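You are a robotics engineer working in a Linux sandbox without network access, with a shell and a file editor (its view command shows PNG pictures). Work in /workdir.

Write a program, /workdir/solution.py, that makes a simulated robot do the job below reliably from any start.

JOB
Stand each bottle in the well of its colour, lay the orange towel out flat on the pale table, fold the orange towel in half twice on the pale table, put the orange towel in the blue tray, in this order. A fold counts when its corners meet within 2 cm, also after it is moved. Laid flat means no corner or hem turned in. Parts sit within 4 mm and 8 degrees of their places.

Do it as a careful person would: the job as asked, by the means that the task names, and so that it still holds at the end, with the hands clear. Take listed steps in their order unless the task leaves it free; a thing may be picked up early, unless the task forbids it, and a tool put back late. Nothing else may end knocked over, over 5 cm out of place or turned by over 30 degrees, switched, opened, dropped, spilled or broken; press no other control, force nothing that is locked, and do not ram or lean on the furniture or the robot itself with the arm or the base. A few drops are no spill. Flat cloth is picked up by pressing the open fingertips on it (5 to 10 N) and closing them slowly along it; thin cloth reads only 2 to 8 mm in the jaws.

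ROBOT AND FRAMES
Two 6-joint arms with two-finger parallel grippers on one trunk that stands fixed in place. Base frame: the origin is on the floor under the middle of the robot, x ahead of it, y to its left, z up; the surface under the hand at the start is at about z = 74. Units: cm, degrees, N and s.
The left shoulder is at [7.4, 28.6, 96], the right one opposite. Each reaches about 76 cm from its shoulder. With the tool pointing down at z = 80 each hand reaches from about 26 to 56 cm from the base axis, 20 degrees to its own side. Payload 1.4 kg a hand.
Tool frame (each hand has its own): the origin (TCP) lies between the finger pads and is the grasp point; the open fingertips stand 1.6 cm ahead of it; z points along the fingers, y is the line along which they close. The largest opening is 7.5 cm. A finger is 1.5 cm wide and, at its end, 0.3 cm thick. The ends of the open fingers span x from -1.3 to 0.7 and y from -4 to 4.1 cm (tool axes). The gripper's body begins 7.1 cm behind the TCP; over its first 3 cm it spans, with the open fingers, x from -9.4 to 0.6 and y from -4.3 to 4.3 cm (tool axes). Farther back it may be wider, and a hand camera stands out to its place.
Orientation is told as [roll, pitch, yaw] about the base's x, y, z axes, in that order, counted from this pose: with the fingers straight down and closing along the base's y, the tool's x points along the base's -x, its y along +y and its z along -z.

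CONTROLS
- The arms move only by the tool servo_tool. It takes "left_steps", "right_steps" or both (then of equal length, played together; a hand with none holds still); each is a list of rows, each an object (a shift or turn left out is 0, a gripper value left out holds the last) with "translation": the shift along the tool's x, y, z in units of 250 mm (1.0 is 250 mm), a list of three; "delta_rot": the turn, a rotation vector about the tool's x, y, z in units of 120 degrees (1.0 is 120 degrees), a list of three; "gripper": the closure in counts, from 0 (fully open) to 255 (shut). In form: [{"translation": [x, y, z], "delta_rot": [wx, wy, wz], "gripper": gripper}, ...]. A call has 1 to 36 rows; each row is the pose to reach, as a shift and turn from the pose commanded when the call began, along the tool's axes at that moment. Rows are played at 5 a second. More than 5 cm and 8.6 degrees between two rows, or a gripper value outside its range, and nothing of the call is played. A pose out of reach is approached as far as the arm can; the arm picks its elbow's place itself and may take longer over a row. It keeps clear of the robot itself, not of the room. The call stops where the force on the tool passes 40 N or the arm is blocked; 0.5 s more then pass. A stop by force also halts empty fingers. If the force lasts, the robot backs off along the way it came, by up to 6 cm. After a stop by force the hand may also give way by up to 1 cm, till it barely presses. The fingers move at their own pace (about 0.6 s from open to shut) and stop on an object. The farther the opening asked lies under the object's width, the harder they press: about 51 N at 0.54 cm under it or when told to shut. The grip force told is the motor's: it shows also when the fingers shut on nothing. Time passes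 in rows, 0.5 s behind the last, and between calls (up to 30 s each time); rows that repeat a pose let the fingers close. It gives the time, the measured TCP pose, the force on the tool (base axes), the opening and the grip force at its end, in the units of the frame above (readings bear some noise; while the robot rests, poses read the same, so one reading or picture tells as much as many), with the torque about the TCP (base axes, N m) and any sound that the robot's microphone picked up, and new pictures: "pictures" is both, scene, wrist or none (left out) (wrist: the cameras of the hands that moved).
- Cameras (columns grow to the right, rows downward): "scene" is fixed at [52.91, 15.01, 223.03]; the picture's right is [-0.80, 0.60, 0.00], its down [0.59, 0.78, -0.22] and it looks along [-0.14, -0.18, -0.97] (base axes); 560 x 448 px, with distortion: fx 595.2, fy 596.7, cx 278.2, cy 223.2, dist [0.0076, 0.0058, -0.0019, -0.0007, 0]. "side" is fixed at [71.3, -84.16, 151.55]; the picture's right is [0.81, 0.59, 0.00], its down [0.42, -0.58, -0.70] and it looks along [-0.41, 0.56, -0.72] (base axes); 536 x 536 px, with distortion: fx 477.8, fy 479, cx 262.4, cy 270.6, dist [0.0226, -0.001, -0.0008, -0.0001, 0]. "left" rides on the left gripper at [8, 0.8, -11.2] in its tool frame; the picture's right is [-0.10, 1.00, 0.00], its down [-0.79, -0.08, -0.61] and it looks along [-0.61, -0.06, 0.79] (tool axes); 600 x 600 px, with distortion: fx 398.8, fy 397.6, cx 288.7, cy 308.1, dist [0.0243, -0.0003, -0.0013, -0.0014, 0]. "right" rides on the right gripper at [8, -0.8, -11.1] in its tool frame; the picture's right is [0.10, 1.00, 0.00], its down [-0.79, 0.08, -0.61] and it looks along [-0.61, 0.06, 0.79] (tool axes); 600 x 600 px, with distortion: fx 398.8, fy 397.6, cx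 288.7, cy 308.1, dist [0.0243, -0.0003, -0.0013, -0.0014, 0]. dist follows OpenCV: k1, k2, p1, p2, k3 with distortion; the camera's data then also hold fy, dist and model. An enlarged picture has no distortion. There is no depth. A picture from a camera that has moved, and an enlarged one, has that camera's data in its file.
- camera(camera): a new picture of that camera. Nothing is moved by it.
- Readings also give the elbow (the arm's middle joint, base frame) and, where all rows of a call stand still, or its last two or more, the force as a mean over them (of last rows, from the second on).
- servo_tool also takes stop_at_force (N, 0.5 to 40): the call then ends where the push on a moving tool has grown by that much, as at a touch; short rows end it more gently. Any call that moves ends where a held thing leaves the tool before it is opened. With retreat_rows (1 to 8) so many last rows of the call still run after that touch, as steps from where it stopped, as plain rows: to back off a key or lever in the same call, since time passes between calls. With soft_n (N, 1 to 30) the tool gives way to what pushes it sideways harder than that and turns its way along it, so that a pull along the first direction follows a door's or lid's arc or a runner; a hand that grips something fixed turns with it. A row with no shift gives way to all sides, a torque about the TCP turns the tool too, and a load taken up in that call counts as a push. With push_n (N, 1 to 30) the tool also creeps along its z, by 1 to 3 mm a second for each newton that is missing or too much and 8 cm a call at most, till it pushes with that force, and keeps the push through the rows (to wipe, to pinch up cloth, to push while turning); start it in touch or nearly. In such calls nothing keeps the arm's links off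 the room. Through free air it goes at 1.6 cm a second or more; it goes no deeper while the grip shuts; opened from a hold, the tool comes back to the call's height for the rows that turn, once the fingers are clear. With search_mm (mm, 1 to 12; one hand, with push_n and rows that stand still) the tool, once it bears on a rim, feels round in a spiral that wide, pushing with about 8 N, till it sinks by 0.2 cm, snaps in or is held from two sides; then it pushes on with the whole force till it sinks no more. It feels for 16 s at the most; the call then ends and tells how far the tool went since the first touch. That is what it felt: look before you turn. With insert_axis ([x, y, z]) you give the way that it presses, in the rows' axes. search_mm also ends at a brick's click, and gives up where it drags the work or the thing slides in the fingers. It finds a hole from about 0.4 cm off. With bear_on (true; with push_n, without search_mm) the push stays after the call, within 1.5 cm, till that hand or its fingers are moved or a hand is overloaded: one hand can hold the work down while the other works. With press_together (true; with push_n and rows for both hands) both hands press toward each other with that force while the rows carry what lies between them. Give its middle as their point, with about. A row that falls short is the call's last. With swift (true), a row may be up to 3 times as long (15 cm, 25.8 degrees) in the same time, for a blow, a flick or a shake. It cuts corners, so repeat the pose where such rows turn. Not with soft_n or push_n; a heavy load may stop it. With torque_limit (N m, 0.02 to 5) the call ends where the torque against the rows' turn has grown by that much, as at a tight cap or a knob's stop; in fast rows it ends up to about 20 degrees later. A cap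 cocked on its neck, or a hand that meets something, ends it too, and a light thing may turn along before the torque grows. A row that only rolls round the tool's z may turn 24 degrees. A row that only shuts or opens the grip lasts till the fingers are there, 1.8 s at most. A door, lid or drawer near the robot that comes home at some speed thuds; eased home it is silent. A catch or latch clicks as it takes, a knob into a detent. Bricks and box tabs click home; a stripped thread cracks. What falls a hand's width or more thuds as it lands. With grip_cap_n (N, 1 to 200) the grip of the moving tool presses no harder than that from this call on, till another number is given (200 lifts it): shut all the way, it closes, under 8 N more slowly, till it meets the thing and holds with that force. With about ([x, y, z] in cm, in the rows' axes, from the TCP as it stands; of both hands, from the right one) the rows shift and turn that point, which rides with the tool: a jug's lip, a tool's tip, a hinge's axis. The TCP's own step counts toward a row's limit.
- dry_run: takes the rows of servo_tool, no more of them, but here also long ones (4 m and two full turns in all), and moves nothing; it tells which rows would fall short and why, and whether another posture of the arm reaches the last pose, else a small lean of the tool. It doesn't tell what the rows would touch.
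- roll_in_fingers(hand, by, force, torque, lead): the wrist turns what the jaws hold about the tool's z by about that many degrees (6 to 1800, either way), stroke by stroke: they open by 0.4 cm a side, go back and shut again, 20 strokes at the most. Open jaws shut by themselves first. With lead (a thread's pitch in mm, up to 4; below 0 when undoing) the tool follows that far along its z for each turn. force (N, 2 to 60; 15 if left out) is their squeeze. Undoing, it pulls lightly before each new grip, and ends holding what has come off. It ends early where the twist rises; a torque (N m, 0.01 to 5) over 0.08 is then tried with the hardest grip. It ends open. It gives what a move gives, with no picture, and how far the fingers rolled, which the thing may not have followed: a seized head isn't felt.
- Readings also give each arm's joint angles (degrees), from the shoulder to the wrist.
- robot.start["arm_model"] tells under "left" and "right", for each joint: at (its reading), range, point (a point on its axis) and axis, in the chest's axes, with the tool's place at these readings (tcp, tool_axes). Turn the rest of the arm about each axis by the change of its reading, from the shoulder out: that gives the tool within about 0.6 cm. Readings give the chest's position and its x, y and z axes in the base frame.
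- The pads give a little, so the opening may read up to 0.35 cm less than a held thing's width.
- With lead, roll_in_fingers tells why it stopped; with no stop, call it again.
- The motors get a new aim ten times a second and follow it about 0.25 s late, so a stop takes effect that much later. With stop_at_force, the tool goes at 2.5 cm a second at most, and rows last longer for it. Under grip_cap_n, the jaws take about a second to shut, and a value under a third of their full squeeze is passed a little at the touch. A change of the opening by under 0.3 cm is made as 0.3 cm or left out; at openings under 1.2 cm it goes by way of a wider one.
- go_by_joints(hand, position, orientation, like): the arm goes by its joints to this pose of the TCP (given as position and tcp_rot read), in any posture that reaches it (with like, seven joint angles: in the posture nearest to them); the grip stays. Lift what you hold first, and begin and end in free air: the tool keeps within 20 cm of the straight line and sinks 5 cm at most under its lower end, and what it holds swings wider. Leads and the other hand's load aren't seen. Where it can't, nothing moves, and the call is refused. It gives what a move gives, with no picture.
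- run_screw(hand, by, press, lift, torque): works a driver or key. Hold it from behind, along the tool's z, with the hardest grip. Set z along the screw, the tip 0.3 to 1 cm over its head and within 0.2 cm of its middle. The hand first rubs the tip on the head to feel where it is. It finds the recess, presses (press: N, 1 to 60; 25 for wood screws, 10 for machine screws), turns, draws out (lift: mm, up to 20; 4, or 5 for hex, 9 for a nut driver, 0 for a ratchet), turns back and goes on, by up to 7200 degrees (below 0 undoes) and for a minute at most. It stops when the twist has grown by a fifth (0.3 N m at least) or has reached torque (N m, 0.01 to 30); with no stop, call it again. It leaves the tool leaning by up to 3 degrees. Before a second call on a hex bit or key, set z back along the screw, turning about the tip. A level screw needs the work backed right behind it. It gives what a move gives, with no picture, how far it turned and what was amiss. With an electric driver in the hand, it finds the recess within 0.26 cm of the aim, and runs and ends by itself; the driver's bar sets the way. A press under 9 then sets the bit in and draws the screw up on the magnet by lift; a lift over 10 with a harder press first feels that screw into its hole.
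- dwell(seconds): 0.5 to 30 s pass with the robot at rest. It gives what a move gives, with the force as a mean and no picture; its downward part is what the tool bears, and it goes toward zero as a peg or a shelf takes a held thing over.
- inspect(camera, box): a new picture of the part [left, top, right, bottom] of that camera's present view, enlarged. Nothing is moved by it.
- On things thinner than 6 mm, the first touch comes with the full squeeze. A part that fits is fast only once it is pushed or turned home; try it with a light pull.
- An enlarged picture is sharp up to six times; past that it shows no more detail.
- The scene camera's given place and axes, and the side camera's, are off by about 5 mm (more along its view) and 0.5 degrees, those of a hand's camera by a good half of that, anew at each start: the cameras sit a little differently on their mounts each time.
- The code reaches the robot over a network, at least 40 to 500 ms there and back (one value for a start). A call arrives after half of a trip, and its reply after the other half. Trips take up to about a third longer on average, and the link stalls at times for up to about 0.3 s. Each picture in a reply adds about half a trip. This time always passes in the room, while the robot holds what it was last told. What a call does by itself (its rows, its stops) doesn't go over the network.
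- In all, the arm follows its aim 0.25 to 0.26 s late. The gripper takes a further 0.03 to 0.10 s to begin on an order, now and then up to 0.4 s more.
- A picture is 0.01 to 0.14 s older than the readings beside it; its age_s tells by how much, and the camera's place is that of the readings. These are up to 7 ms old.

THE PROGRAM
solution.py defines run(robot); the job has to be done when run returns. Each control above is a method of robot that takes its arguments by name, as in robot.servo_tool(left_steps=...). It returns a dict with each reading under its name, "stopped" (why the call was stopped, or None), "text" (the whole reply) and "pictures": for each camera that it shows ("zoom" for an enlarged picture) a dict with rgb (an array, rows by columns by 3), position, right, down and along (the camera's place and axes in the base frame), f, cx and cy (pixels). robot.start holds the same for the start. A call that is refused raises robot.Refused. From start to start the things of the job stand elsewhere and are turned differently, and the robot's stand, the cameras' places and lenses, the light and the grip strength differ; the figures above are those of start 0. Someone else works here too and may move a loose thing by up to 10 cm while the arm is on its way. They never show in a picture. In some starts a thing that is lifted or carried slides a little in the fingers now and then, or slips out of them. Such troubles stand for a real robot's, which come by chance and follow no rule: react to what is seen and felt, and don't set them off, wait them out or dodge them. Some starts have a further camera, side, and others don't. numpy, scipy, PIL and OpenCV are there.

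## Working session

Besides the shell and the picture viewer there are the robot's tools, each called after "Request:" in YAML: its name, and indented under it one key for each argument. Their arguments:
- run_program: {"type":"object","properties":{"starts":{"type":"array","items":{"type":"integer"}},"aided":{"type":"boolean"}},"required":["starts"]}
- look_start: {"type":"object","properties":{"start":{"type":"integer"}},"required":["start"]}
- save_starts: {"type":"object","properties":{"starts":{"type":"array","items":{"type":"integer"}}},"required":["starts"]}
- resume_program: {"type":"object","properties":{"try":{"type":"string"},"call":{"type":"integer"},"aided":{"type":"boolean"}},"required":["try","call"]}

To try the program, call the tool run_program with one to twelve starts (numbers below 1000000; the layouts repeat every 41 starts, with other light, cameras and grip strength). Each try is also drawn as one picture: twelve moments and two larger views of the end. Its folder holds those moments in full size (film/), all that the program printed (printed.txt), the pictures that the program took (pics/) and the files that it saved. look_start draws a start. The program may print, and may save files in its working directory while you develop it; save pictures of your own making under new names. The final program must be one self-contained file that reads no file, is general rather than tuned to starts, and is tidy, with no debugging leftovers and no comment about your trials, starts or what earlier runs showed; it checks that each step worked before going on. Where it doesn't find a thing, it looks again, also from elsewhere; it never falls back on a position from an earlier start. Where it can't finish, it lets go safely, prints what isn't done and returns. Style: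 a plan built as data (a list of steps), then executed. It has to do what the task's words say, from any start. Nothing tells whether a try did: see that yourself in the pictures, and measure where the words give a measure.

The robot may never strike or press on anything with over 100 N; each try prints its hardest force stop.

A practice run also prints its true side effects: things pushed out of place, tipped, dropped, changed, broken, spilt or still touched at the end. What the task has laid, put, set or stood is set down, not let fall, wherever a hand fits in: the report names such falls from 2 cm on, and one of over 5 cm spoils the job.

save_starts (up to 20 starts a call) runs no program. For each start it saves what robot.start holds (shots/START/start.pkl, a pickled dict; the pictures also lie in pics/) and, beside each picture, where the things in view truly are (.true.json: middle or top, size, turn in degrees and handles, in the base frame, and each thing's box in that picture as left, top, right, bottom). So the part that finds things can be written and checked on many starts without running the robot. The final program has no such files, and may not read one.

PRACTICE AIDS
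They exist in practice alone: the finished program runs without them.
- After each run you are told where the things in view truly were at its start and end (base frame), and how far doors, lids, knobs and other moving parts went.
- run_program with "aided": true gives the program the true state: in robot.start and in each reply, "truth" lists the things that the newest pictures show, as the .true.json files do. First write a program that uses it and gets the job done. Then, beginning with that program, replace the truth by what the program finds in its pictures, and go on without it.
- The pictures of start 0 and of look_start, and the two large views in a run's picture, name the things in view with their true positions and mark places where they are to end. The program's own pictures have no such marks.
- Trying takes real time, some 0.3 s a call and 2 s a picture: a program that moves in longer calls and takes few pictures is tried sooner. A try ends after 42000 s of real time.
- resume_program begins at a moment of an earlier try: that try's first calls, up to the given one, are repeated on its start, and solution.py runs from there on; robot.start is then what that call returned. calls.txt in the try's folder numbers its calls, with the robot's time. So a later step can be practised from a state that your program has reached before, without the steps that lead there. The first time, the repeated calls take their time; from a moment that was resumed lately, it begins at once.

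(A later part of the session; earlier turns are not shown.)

```bash
cd /workdir && for d in runs/069*; do echo "== $d $(grep VARIANT $d/log.txt | cut -d' ' -f4-8)"; awk '/STEP fold the towel in half again/{on=1} on' $d/log.txt | grep -E 'STEP|TROUBLE|ZLAY|free edge|layers|TOWEL' | sed -E 's/np.float64//g; s/ +/ /g; s/\[ /[/g; s/top .*//' | cut -c1-200 | head -14; done
```

```text
== runs/069_start1 {'leans': (15, -15, 0), 'stretch':
[131 259s] STEP fold the towel in half again 1
[141 276s] layers [0.88, 0.61] [array([4.52, -3.14, 1.06]), array([4.14, 4.25, 0.67])]
[147 289s] ZLAY 15 TRUE [44.3 -24.1 83.9 25.2 -25.3 74.3 28.9 -27.3 74.3 44.9 -24.6 87.6] 
[152 300s] ZLAY -15 TRUE [44.2 -24.2 83.8 25.5 -25.8 74.3 28.2 -27. 74.3 44.8 -24.7 87.6] 
[157 311s] ZLAY 0 TRUE [44.2 -24.1 84. 25.9 -26. 74.3 28.3 -27. 74.3 44.8 -24.6 87.7] 
[157 311s] free edge [-0.79 -0.67 0. ] -0.46
[169 326s] TOWEL area 360.61 at [33.63 -15.22] 1.33 sides [21.19 16.01 22.39 14.07] ragged 0.92 flaws [2.6, 0.3, 1.6, 4.3]
[169 326s] STEP put the towel in the tray 1
[178 345s] TOWEL area 361.96 at [37.79 -14.24] 23.14 sides [16.19 22.14 14.15 21.28] ragged 0.94 flaws [0.5, 0.7, 3.9, 2.7]
[197 378s] TOWEL area 326.1 at [41.92 -50.97] 12.51 sides [16.36 19.85 14.45 20.67] ragged 7.62 flaws [38.1, 67.3, 2.2, 8.4, 12.6, 0.7, 17.9, 24.0, 0.4]
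[197 378s] STEP lay the towel out flat 3
== runs/069_start10 {'leans': (15, -15, 0), 'stretch':
[133 256s] STEP fold the towel in half again 1
[143 274s] layers [0.64, 0.81] [array([4.43, -2.95, 0.66]), array([4.06, 3.9 , 0.44])]
[149 286s] ZLAY 15 TRUE [43.4 -22.6 84.1 25.6 -22.9 74.7 28.3 -24.5 74.3 43.3 -23.2 85. ] 
[154 297s] ZLAY -15 TRUE [43.3 -22.6 84. 25. -23.1 74.6 27.6 -24.2 74.3 43.2 -23.2 84.9] 
[159 308s] ZLAY 0 TRUE [43.4 -22.5 84. 25.6 -22.8 74.6 28.2 -24.1 74.3 43.4 -23.1 85. ] 
[159 308s] free edge [0.18 0.8 0. ] -5.11
[171 324s] TOWEL area 364.0 at [34.47 -12.17] -1.32 sides [20.8 15.78 22.62 14.46] ragged 1.6 flaws [8.9, 25.1, 0.1, 1.2, 15.0, 16.9]
[171 324s] STEP put the towel in the tray 1
[180 340s] TOWEL area 362.76 at [37.54 -11.27] 33.24 sides [15.86 22.38 14.53 20.82] ragged 1.26 flaws [23.2, 1.4, 0.6, 5.5, 5.0]
[197 372s] TOWEL area 355.39 at [44.28 -53.68] 11.47 sides [16.23 20.64 12.38 22.76] ragged 2.41 flaws [26.3, 7.1, 0.9, 24.0, 37.6, 0.4]
== runs/069_start11 {'leans': (0, -15, 15), 'stretch':
[133 246s] STEP fold the towel in half again 1
[143 262s] layers [0.84, 0.78] [array([4.97, -2.96, 0.37]), array([4.28, 4.03, 0.68])]
[149 274s] ZLAY 0 TRUE [44.7 -24.2 83.5 25.8 -22.3 74.3 29.8 -23.7 74.3 44.4 -24.7 87. ] 
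[154 284s] ZLAY -15 TRUE [44.4 -24.1 83.5 25.9 -23. 74.3 28.6 -23.2 74.3 44.1 -24.6 87. ] 
[159 295s] ZLAY 15 TRUE [44.6 -24.1 83.8 25.9 -22.9 74.3 28.8 -23.6 74.3 44.2 -24.6 87.3] 
[159 295s] free edge [-0.28 2.93 0. ] -7.07
[171 309s] TOWEL area 360.58 at [34.86 -11.79] -6.26 sides [22.76 15.77 22.16 13.47] ragged 1.04 flaws [0.5, 0.3, 2.9, 1.6]
[171 309s] STEP put the towel in the tray 1
[180 327s] TOWEL area 360.42 at [37.28 -13.96] 22.65 sides [15.83 22.03 13.11 22.9 ] ragged 1.1 flaws [0.3, 3.0, 3.3, 0.6]
[197 368s] TOWEL area 373.34 at [49.89 -50.73] 4.09 sides [18.55 21. 13.07 22.44] ragged 1.55 flaws [25.2, 0.8, 2.2, 2.1, 0.2]
[197 368s] STEP lay the towel out flat 3
== runs/069_start12 {'leans': (0,), 'stretch': 0.6, 'bite':
[153 303s] STEP fold the towel in half again 1
[163 321s] layers [0.85, 0.23] [array([5.12, -3.59, 1.15]), array([4.09, 3.68, 0.64])]
[163 321s] TROUBLE a layer of the towel was left behind
[169 330s] TOWEL area 676.09 at [41.56 -13.54] -2.94 sides [21.97 29.31 22.86 29.08] ragged 0.83 flaws [0.7, 0.3, 0.0, 0.3]
[169 330s] STEP fold the towel in half again 2
[179 349s] layers [0.45, 0.76] [array([4.36, -3.65, 1.08]), array([4.36, 3.59, 0.5 ])]
[185 362s] ZLAY 0 TRUE [44.4 -22.5 83.3 26.8 -23.2 74.3 28.6 -24.7 74.3 44.1 -23.7 84. ] 
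[185 362s] free edge [-0.44 0.64 0. ] -0.22
[197 379s] TOWEL area 367.58 at [34.7 -12.85] -2.14 sides [20.7 15.35 22.63 14.48] ragged 1.62 flaws [8.0, 13.4, 0.4, 1.3, 16.7, 11.1]
[197 379s] STEP put the towel in the tray 1
[206 396s] TOWEL area 371.22 at [38.4 -12.72] 26.85 sides [15.79 22.61 14.88 20.79] ragged 1.39 flaws [11.3, 1.2, 0.6, 22.4, 9.4, 7.1]
[222 430s] TOWEL area 386.8 at [34.38 -47.43] -12.96 sides [16.52 21.46 15.06 20.91] ragged 2.2 flaws [0.8, 4.6, 12.3, 23.9, 2.5]
[222 430s] STEP lay the towel out flat 5
== runs/069_start13 {'leans': (15, -15, 0), 'stretch':
[130 236s] STEP fold the towel in half again 1
[140 252s] layers [0.84, 0.84] [array([4.96, -4.28, 1.37]), array([4.68, 4.1 , 0.6 ])]
[146 264s] ZLAY 15 TRUE [45. -22.1 83.7 26.8 -25. 74.3 29.9 -26.4 74.3 44.6 -22.3 84.9] 
[151 274s] ZLAY -15 TRUE [44.4 -22. 83.2 26.7 -25.4 74.3 29.6 -26.5 74.3 44.1 -22.2 84.5] 
[156 284s] ZLAY 0 TRUE [44.5 -22. 83.3 26.6 -25.2 74.3 29.3 -26.2 74.3 44.2 -22.2 84.6] 
[156 284s] free edge [-1.18 -2.09 0. ] -0.29
[168 299s] TOWEL area 366.61 at [33.17 -14.28] 5.82 sides [20.79 17.1 22.36 14.1 ] ragged 1.03 flaws [8.3, 24.8, 0.0, 0.7, 1.0]
[168 299s] STEP lay the towel out flat 3
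== runs/069_start2 {'leans': (15, -15, 0), 'stretch':
[144 247s] STEP fold the towel in half again 1
[154 263s] layers [0.85, 0.92] [array([4.53, -4.16, 1.01]), array([4.6 , 3.77, 0.65])]
[160 275s] ZLAY 15 TRUE [45.1 -25.7 84. 27.3 -26. 74.3 30.9 -27.7 74.3 45.6 -25.3 85.3] 
[165 285s] ZLAY -15 TRUE [45.1 -25.5 83.6 27. -27. 74.3 29.8 -28. 74.3 45.7 -25.1 85.1] 
[170 296s] ZLAY 0 TRUE [45. -25.5 83.3 27. -26.4 74.3 29.6 -27.5 74.3 45.6 -25.1 85.1] 
[170 296s] free edge [-1.06 -0.29 0. ] -0.83
[182 309s] TOWEL area 369.68 at [34.31 -16.99] 0.34 sides [20.92 16.55 22.64 14.08] ragged 0.96 flaws [2.5, 0.8, 1.6, 2.4]
[182 309s] STEP lay the towel out flat 5
== runs/069_start3 {'leans': (0, -15, 15), 'stretch':
[174 345s] STEP fold the towel in half again 1
[184 362s] layers [0.56, 1.04] [array([4.49, -3.84, 0.61]), array([3.97, 4.14, 0.38])]
[190 374s] ZLAY 0 TRUE [42.4 -28.5 85.2 26.9 -25.6 74.3 24.1 -24.9 74.3 42.8 -26.8 83.4] 
[195 385s] ZLAY -15 TRUE [42.2 -28.4 85.2 26.5 -25.9 74.3 23.7 -24.9 74.3 42.6 -26.7 83.3] 
[200 395s] ZLAY 15 TRUE [42.4 -28.2 85.4 28. -26.4 74.3 24.1 -24.6 74.3 42.7 -26.5 83.3] 
[200 395s] free edge [-0.25 3.25 0. ] -8.32
[212 410s] TOWEL area 371.69 at [35.24 -13.72] -10.86 sides [22.74 16.59 22.31 12.38] ragged 1.64 flaws [0.5, 27.2, 0.2, 2.1, 5.9]
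[212 410s] STEP lay the towel out flat 5
== runs/069_start4 {'leans': (0,), 'stretch': 0.6, 'bite':
[178 340s] STEP fold the towel in half again 1
[188 355s] layers [0.82, 0.83] [array([4.7 , -3.84, 1.12]), array([3.95, 4.07, 0.54])]
[194 367s] ZLAY 0 TRUE [44.4 -23.4 84.6 28.9 -24.3 74.3 26.6 -23.4 74.3 44.6 -22.7 83.5] 
[194 367s] free edge [-0.56 -0.14 0. ] -2.39
[206 381s] TOWEL area 356.46 at [33.82 -12.66] 0.44 sides [21.29 16.12 22.54 13.88] ragged 0.87 flaws [2.4, 0.2, 1.0, 0.6]
[206 381s] STEP put the towel in the tray 1
[215 398s] TOWEL area 353.34 at [37.66 -11.7 ] 29.33 sides [16.04 22.08 14.12 21.31] ragged 0.88 flaws [0.1, 0.5, 0.6, 2.8]
[232 430s] TOWEL area 358.03 at [37.46 -52.75] -2.73 sides [18.22 19.83 14.18 20.52] ragged 2.01 flaws [22.6, 20.2, 11.0, 0.3, 12.6, 10.9, 0.5]
[232 430s] STEP lay the towel out flat 4
== runs/069_start5 {'leans': (0,), 'stretch': 0.6, 'bite':
[197 417s] STEP fold the towel in half again 1
[207 435s] layers [0.68, 0.68] [array([4.78, -4.59, 1.4 ]), array([4.35, 3.83, 0.54])]
[213 449s] ZLAY 0 TRUE [44. -26.6 85.8 32.4 -31.6 74.3 27.4 -29.8 74.3 44.6 -25.4 83.8] 
[213 449s] free edge [-0.25 -1.25 0. ] -3.86
[225 466s] TOWEL area 371.43 at [34.13 -19.85] 7.21 sides [20.47 17.06 22.78 13.55] ragged 1.99 flaws [1.6, 19.0, 0.6, 0.9, 1.9]
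[225 466s] STEP lay the towel out flat 7
== runs/069_start6 {'leans': (0, -15, 15), 'stretch':
[142 256s] STEP fold the towel in half again 1
[152 271s] layers [0.9, 0.92] [array([4.63, -3.39, 0.89]), array([4.51, 4.3 , 1.06])]
[158 283s] ZLAY 0 TRUE [45.9 -18.5 83.8 27.1 -18.2 74.3 29.8 -19.4 74.3 46.1 -18.9 85. ] 
[163 293s] ZLAY -15 TRUE [45.8 -18.3 83.8 27.8 -18.8 74.6 29.9 -19.9 74.3 46.1 -18.7 85. ] 
[168 304s] ZLAY 15 TRUE [45.8 -18.3 83.6 27.7 -18.3 74.6 29.9 -19.1 74.3 46.1 -18.7 84.9] 
[168 304s] free edge [-0.27 0.09 0. ] -3.83
[180 317s] TOWEL area 368.5 at [35.05 -8.2 ] -3.82 sides [21.41 16.5 22.56 14.11] ragged 0.93 flaws [1.4, 0.5, 0.7, 1.5]
[180 317s] STEP put the towel in the tray 1
[189 333s] TOWEL area 373.03 at [38.37 -6.77] 24.69 sides [16.64 22.54 14.38 21.63] ragged 0.97 flaws [0.7, 1.3, 1.0, 1.2]
[208 363s] TOWEL area 385.9 at [45.04 -43.01] -11.97 sides [17.67 20.99 15.14 21.5 ] ragged 1.34 flaws [0.6, 4.6, 6.4, 1.0]
[208 363s] STEP lay the towel out flat 3
== runs/069_start7 {'leans': (0,), 'stretch': 0.6, 'bite':
[132 263s] STEP fold the towel in half again 1
[142 282s] layers [0.74, 0.74] [array([4.58, -2.96, 0.38]), array([4.46, 4.14, 0.7 ])]
[148 294s] ZLAY 0 TRUE [43. -22. 83.7 24.4 -21.7 74.3 27.7 -23.1 74.3 42.6 -22.6 84.6] 
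[148 294s] free edge [-0.24 2.31 0. ] -8.3
[160 311s] TOWEL area 370.24 at [34.7 -11.5] -5.47 sides [22.99 16.07 22.57 12.34] ragged 1.69 flaws [5.0, 26.3, 0.1, 1.7, 12.7, 22.8]
[160 311s] STEP put the towel in the tray 1
[169 328s] TOWEL area 366.28 at [38.01 -12.68] 18.13 sides [16.09 22.32 12.11 22.67] ragged 1.87 flaws [24.4, 0.8, 1.1, 9.1, 15.6, 5.8]
[187 370s] TOWEL area 375.14 at [39.18 -49.58] -2.75 sides [17.3 21.99 12.59 22.74] ragged 1.91 flaws [18.8, 1.9, 0.7, 15.2, 36.7, 0.4]
[187 370s] STEP lay the towel out flat 3
== runs/069_start9 {'leans': (0, -15, 15), 'stretch':
[163 335s] STEP fold the towel in half again 1
[174 356s] layers [0.48, 0.64] [array([4.33, -3.24, 1.12]), array([4.55, 4.22, 1.24])]
[180 370s] ZLAY 0 TRUE [45. -29. 84.8 30.1 -30.9 74.5 26.3 -28.9 74.3 44.8 -27.6 83.5] 
[185 381s] ZLAY -15 TRUE [44.9 -29.1 84.8 29.6 -30.4 74.5 25.1 -28.2 74.3 44.7 -27.7 83.4] 
[190 393s] ZLAY 15 TRUE [45. -29. 84.9 30.5 -30.9 74.5 25.1 -28.7 74.3 44.8 -27.7 83.6] 
[190 393s] free edge [-0.46 1.33 0. ] -10.89
[202 410s] TOWEL area 382.95 at [33.32 -18.23] 0.0 sides [20.47 16.96 22.32 14.78] ragged 1.86 flaws [0.3, 24.8, 0.6, 1.3, 24.1, 11.1]
[202 410s] STEP lay the towel out flat 3
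```

```bash
cd /workdir && cat dev/x4.py; cat dev/s2.py | head -40; ls runs/069_start1 | head -60; awk '/STEP turn/{on=1} on' runs/069_start1/log.txt | grep -vE '  carry|   mv' | sed -E 's/np.float64//g; s/ +/ /g; s/\[ /[/g; s/top .*//' | cut -c1-200 | head -60
```

```text
# x4.py RUNPREFIX 'step name' : top views at the end of that step
import sys,os,re,glob;sys.path.insert(0,'/workdir/dev');os.chdir('/tmp')
from v import *
from sol import *
I=[];N=[]
for d in sorted(glob.glob('/workdir/runs/'+sys.argv[1]+'*')):
    r=os.path.basename(d);V=views(r);log=open(d+'/log.txt').read()
    for m in re.finditer(r'STEP ('+sys.argv[2]+r') \d',log):
        k=re.search(r'\[(\d+) \d+s\] TOWEL',log[m.end():])
        if not k: continue
        S=[v for v in V if v.n==int(k[1])][0];o=find_towel(S,lambda p:p[:,0]<0).points
        I.append(S.from_above(S.rgb,Grid.around((o.min(0)+o.max(0))/2,np.ptp(o,axis=0).max()/2+1.5,.06),75)[::-1,::-1]);N.append(r[9:]+':'+k[1])
montage(I,int(sys.argv[3]),'/workdir/viz/a.jpg',N,int(sys.argv[4]))
#!/usr/bin/env python3
# s2.py cols size run:first:last ... [-- names]
import sys;sys.path.insert(0,'/workdir/dev')
from s import *
a=sys.argv[3:];names=a[a.index('--')+1:] if '--' in a else [];a=a[:a.index('--')] if '--' in a else a
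I=[(r.split('start')[1]+':%d%s'%(n,k[0]),im) for r,f,l in (x.split(':') for x in a) for n,im,k in items(r,int(f),int(l),names)]
montage([i[1] for i in I],int(sys.argv[1]),'/workdir/viz/a.jpg',[i[0] for i in I],int(sys.argv[2]));print(len(I))
cal.pkl
calls.txt
d037_low.jpg
d039_low.jpg
d048_side.jpg
d058_side.jpg
d066_side.jpg
d110_side.jpg
d112_side.jpg
d114_side.jpg
d116_side.jpg
d144_side.jpg
d149_side.jpg
d154_side.jpg
d158_side.jpg
d163_side.jpg
d190_side.jpg
d192_side.jpg
film
film.png
log.txt
pics
printed.txt
solution.py
views.pkl
[122 235s] STEP turn the halved towel 1
[122 235s] slide {'left': array([-7.5, 10.5, 1.2]), 'right': array([7.5, -10.5, 1.2])} -92 1.0 {'left': (array([60. , -32.02]), array([0. , -0.5])), 'right': (array([105. , 12.98]), array([0., 0.]))}
[130 259s] tray 0.22 [41.92 -52. 74. ] 9.02
[131 259s] TOWEL area 678.86 at [41.23 -14.51] 1.33 sides [22.37 29.28 22.35 29.33] ragged 0.72 flaws [1.6, 0.2, 0.6, 0.6]
[131 259s] TRUE [25.8 -25.1 74.3 55.2 -25. 74.6 55.9 -25.3 75.2 26.5 -25.9 75. ] 
[131 259s] STEP fold the towel in half again 1
[131 259s] take corners 1.87 {'left': ((-89.0), array([0.12, -0.2 , -0.97])), 'right': ((-87.0), array([0.08, 0.5 , -0.86]))}
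[134 264s] confirm left 2.5 73 0
[134 264s] confirm left -2.5 73 0
[135 264s] confirm right 2.5 73 0
[135 264s] confirm right -2.5 73 0
[141 276s] TRUE [30.8 -24.3 77. 54.6 -25.1 74.6 55.4 -25.4 75.2 30.5 -25. 80.6] 
[141 276s] layers [0.88, 0.61] [array([4.52, -3.14, 1.06]), array([4.14, 4.25, 0.67])]
[144 282s] TRUE [23.3 -24.5 100.8 24.1 -25.2 74.9 24.6 -28. 76.2 21.2 -25.2 103.9] 
[147 289s] ZLAY 15 TRUE [44.3 -24.1 83.9 25.2 -25.3 74.3 28.9 -27.3 74.3 44.9 -24.6 87.6] 
[149 294s] TRUE [23.2 -24.5 100.9 24.1 -25.2 74.8 25. -27.4 75.8 22. -25.1 104.5] 
[152 300s] ZLAY -15 TRUE [44.2 -24.2 83.8 25.5 -25.8 74.3 28.2 -27. 74.3 44.8 -24.7 87.6] 
[154 305s] TRUE [23.3 -24.6 100.8 24. -25.9 74.7 25.1 -27.5 75.7 22. -25.2 104.5] 
[157 311s] ZLAY 0 TRUE [44.2 -24.1 84. 25.9 -26. 74.3 28.3 -27. 74.3 44.8 -24.6 87.7] 
[157 311s] free edge [-0.79 -0.67 0. ] -0.46
[158 311s] TRUE [44.2 -24.1 84. 25.9 -26. 74.3 28.3 -27. 74.3 44.8 -24.6 87.7] 
[163 316s] TRUE [31.5 -24.5 77. 25.6 -26.2 74.3 27.9 -27.1 74.3 32.2 -25. 80.7] 
[168 326s] tray 0.21 [41.94 -52. 74. ] 8.96
[169 326s] TOWEL area 360.61 at [33.63 -15.22] 1.33 sides [21.19 16.01 22.39 14.07] ragged 0.92 flaws [2.6, 0.3, 1.6, 4.3]
[169 326s] TRUE [27.7 -24.9 75.5 25.5 -26.2 74.3 27.8 -27.1 74.3 27.9 -25.9 75.9] 
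[169 326s] STEP put the towel in the tray 1
[169 326s] slide {'right': array([0. , 0. , 2.4])} -75 0.0 {'right': (array([0. , -79.33]), array([0., 0.]))}
[177 345s] tray 0.22 [41.92 -52.01 74. ] 9.02
[178 345s] TOWEL area 361.96 at [37.79 -14.24] 23.14 sides [16.19 22.14 14.15 21.28] ragged 0.94 flaws [0.5, 0.7, 3.9, 2.7]
[178 345s] TRUE [26.2 -12.5 75.5 24.2 -10.9 74.3 24.2 -13.5 74.3 25.4 -13. 75.9] 
[178 345s] spine 0.42 19.35 [-0.16 0.82 -0.55]
[181 352s] confirm right 2.5 61 0
[181 352s] confirm right -2.5 63 0
[184 357s] TRUE [26.1 -12.4 75.5 24.1 -10.9 74.3 24.1 -13.5 74.3 25.3 -13. 75.9] 
[186 362s] tray 2.62 [42.09 -52.1 74. ] 9.07
[187 362s] tray 2.63 [42.08 -52.07 74. ] 9.05
[188 362s] tray 2.62 [42.07 -52.07 74. ] 9.1
[190 369s] TRUE [31.6 -48.3 75.4 29.6 -47. 74.7 32.1 -52.9 74.7 31. -48.4 75.9] 
[192 372s] TRUE [30.4 -47.7 75.7 29.1 -45.6 74.7 29.4 -51.8 74.7 30.1 -47.7 76.2] 
[196 378s] tray 0.21 [41.94 -51.98 74. ] 8.95
[197 378s] TOWEL area 326.1 at [41.92 -50.97] 12.51 sides [16.36 19.85 14.45 20.67] ragged 7.62 flaws [38.1, 67.3, 2.2, 8.4, 12.6, 0.7, 17.9, 24.0, 0.4]
[197 378s] TRUE [30.4 -47.3 75.7 29. -45.2 74.7 29.2 -51.3 74.7 30.1 -47.3 76.2] 
[197 378s] STEP lay the towel out flat 3
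```

```bash
cd /workdir && python3 dev/s2.py 4 420 069_start1:141:200 -- side scene
```

```text
13
```

View /workdir/viz/a.jpg

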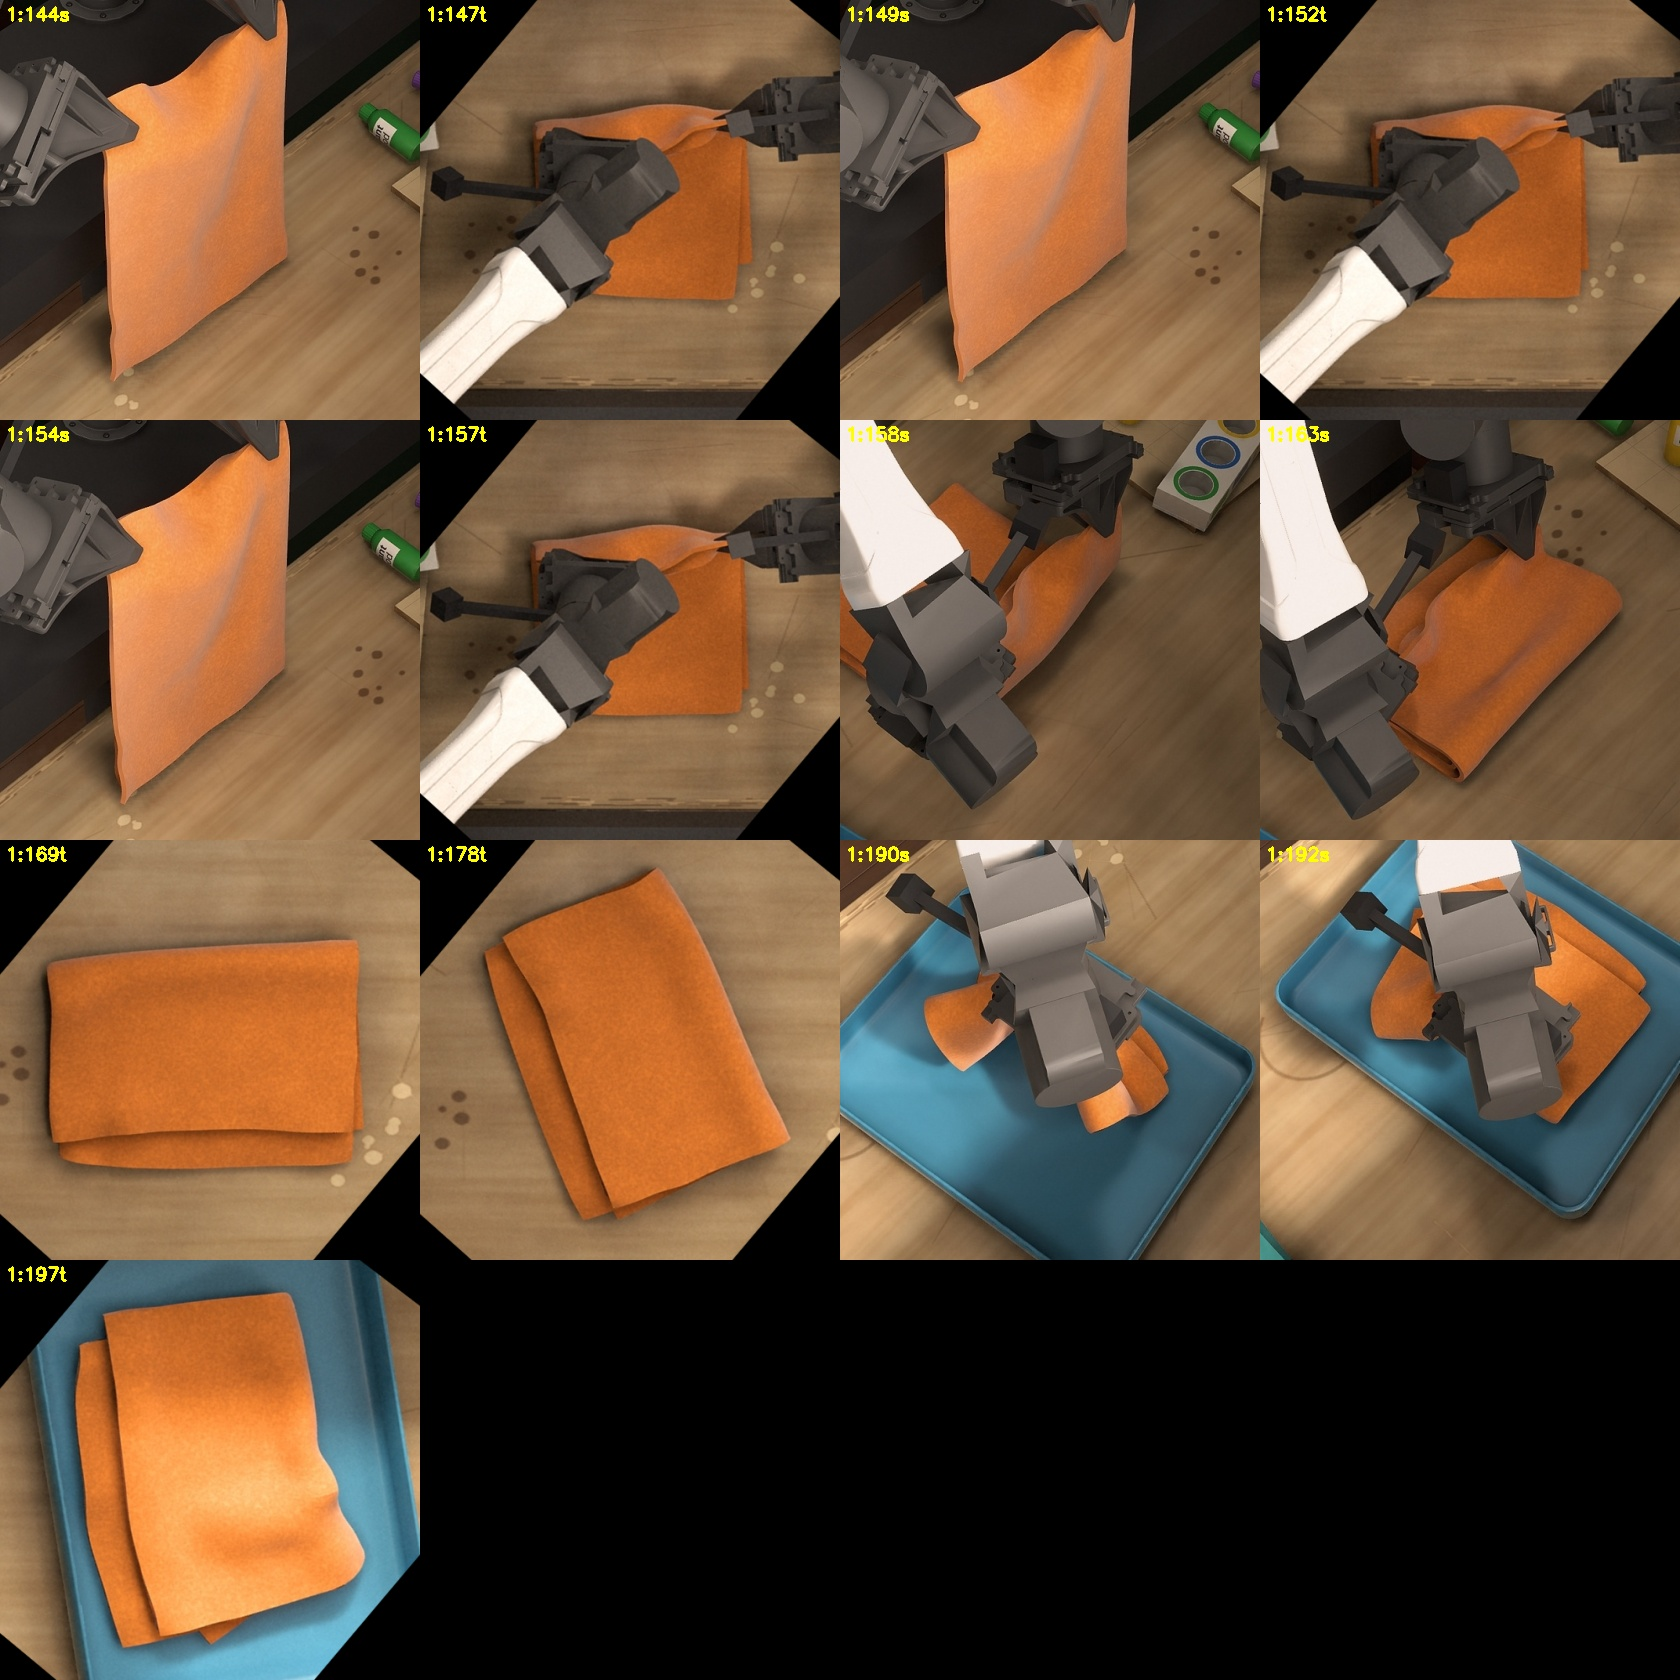

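```bash
cd /workdir && python3 dev/x4.py 069 'fold the towel in half again|put the towel in the tray' 6 300
```

```text
(no output)
```

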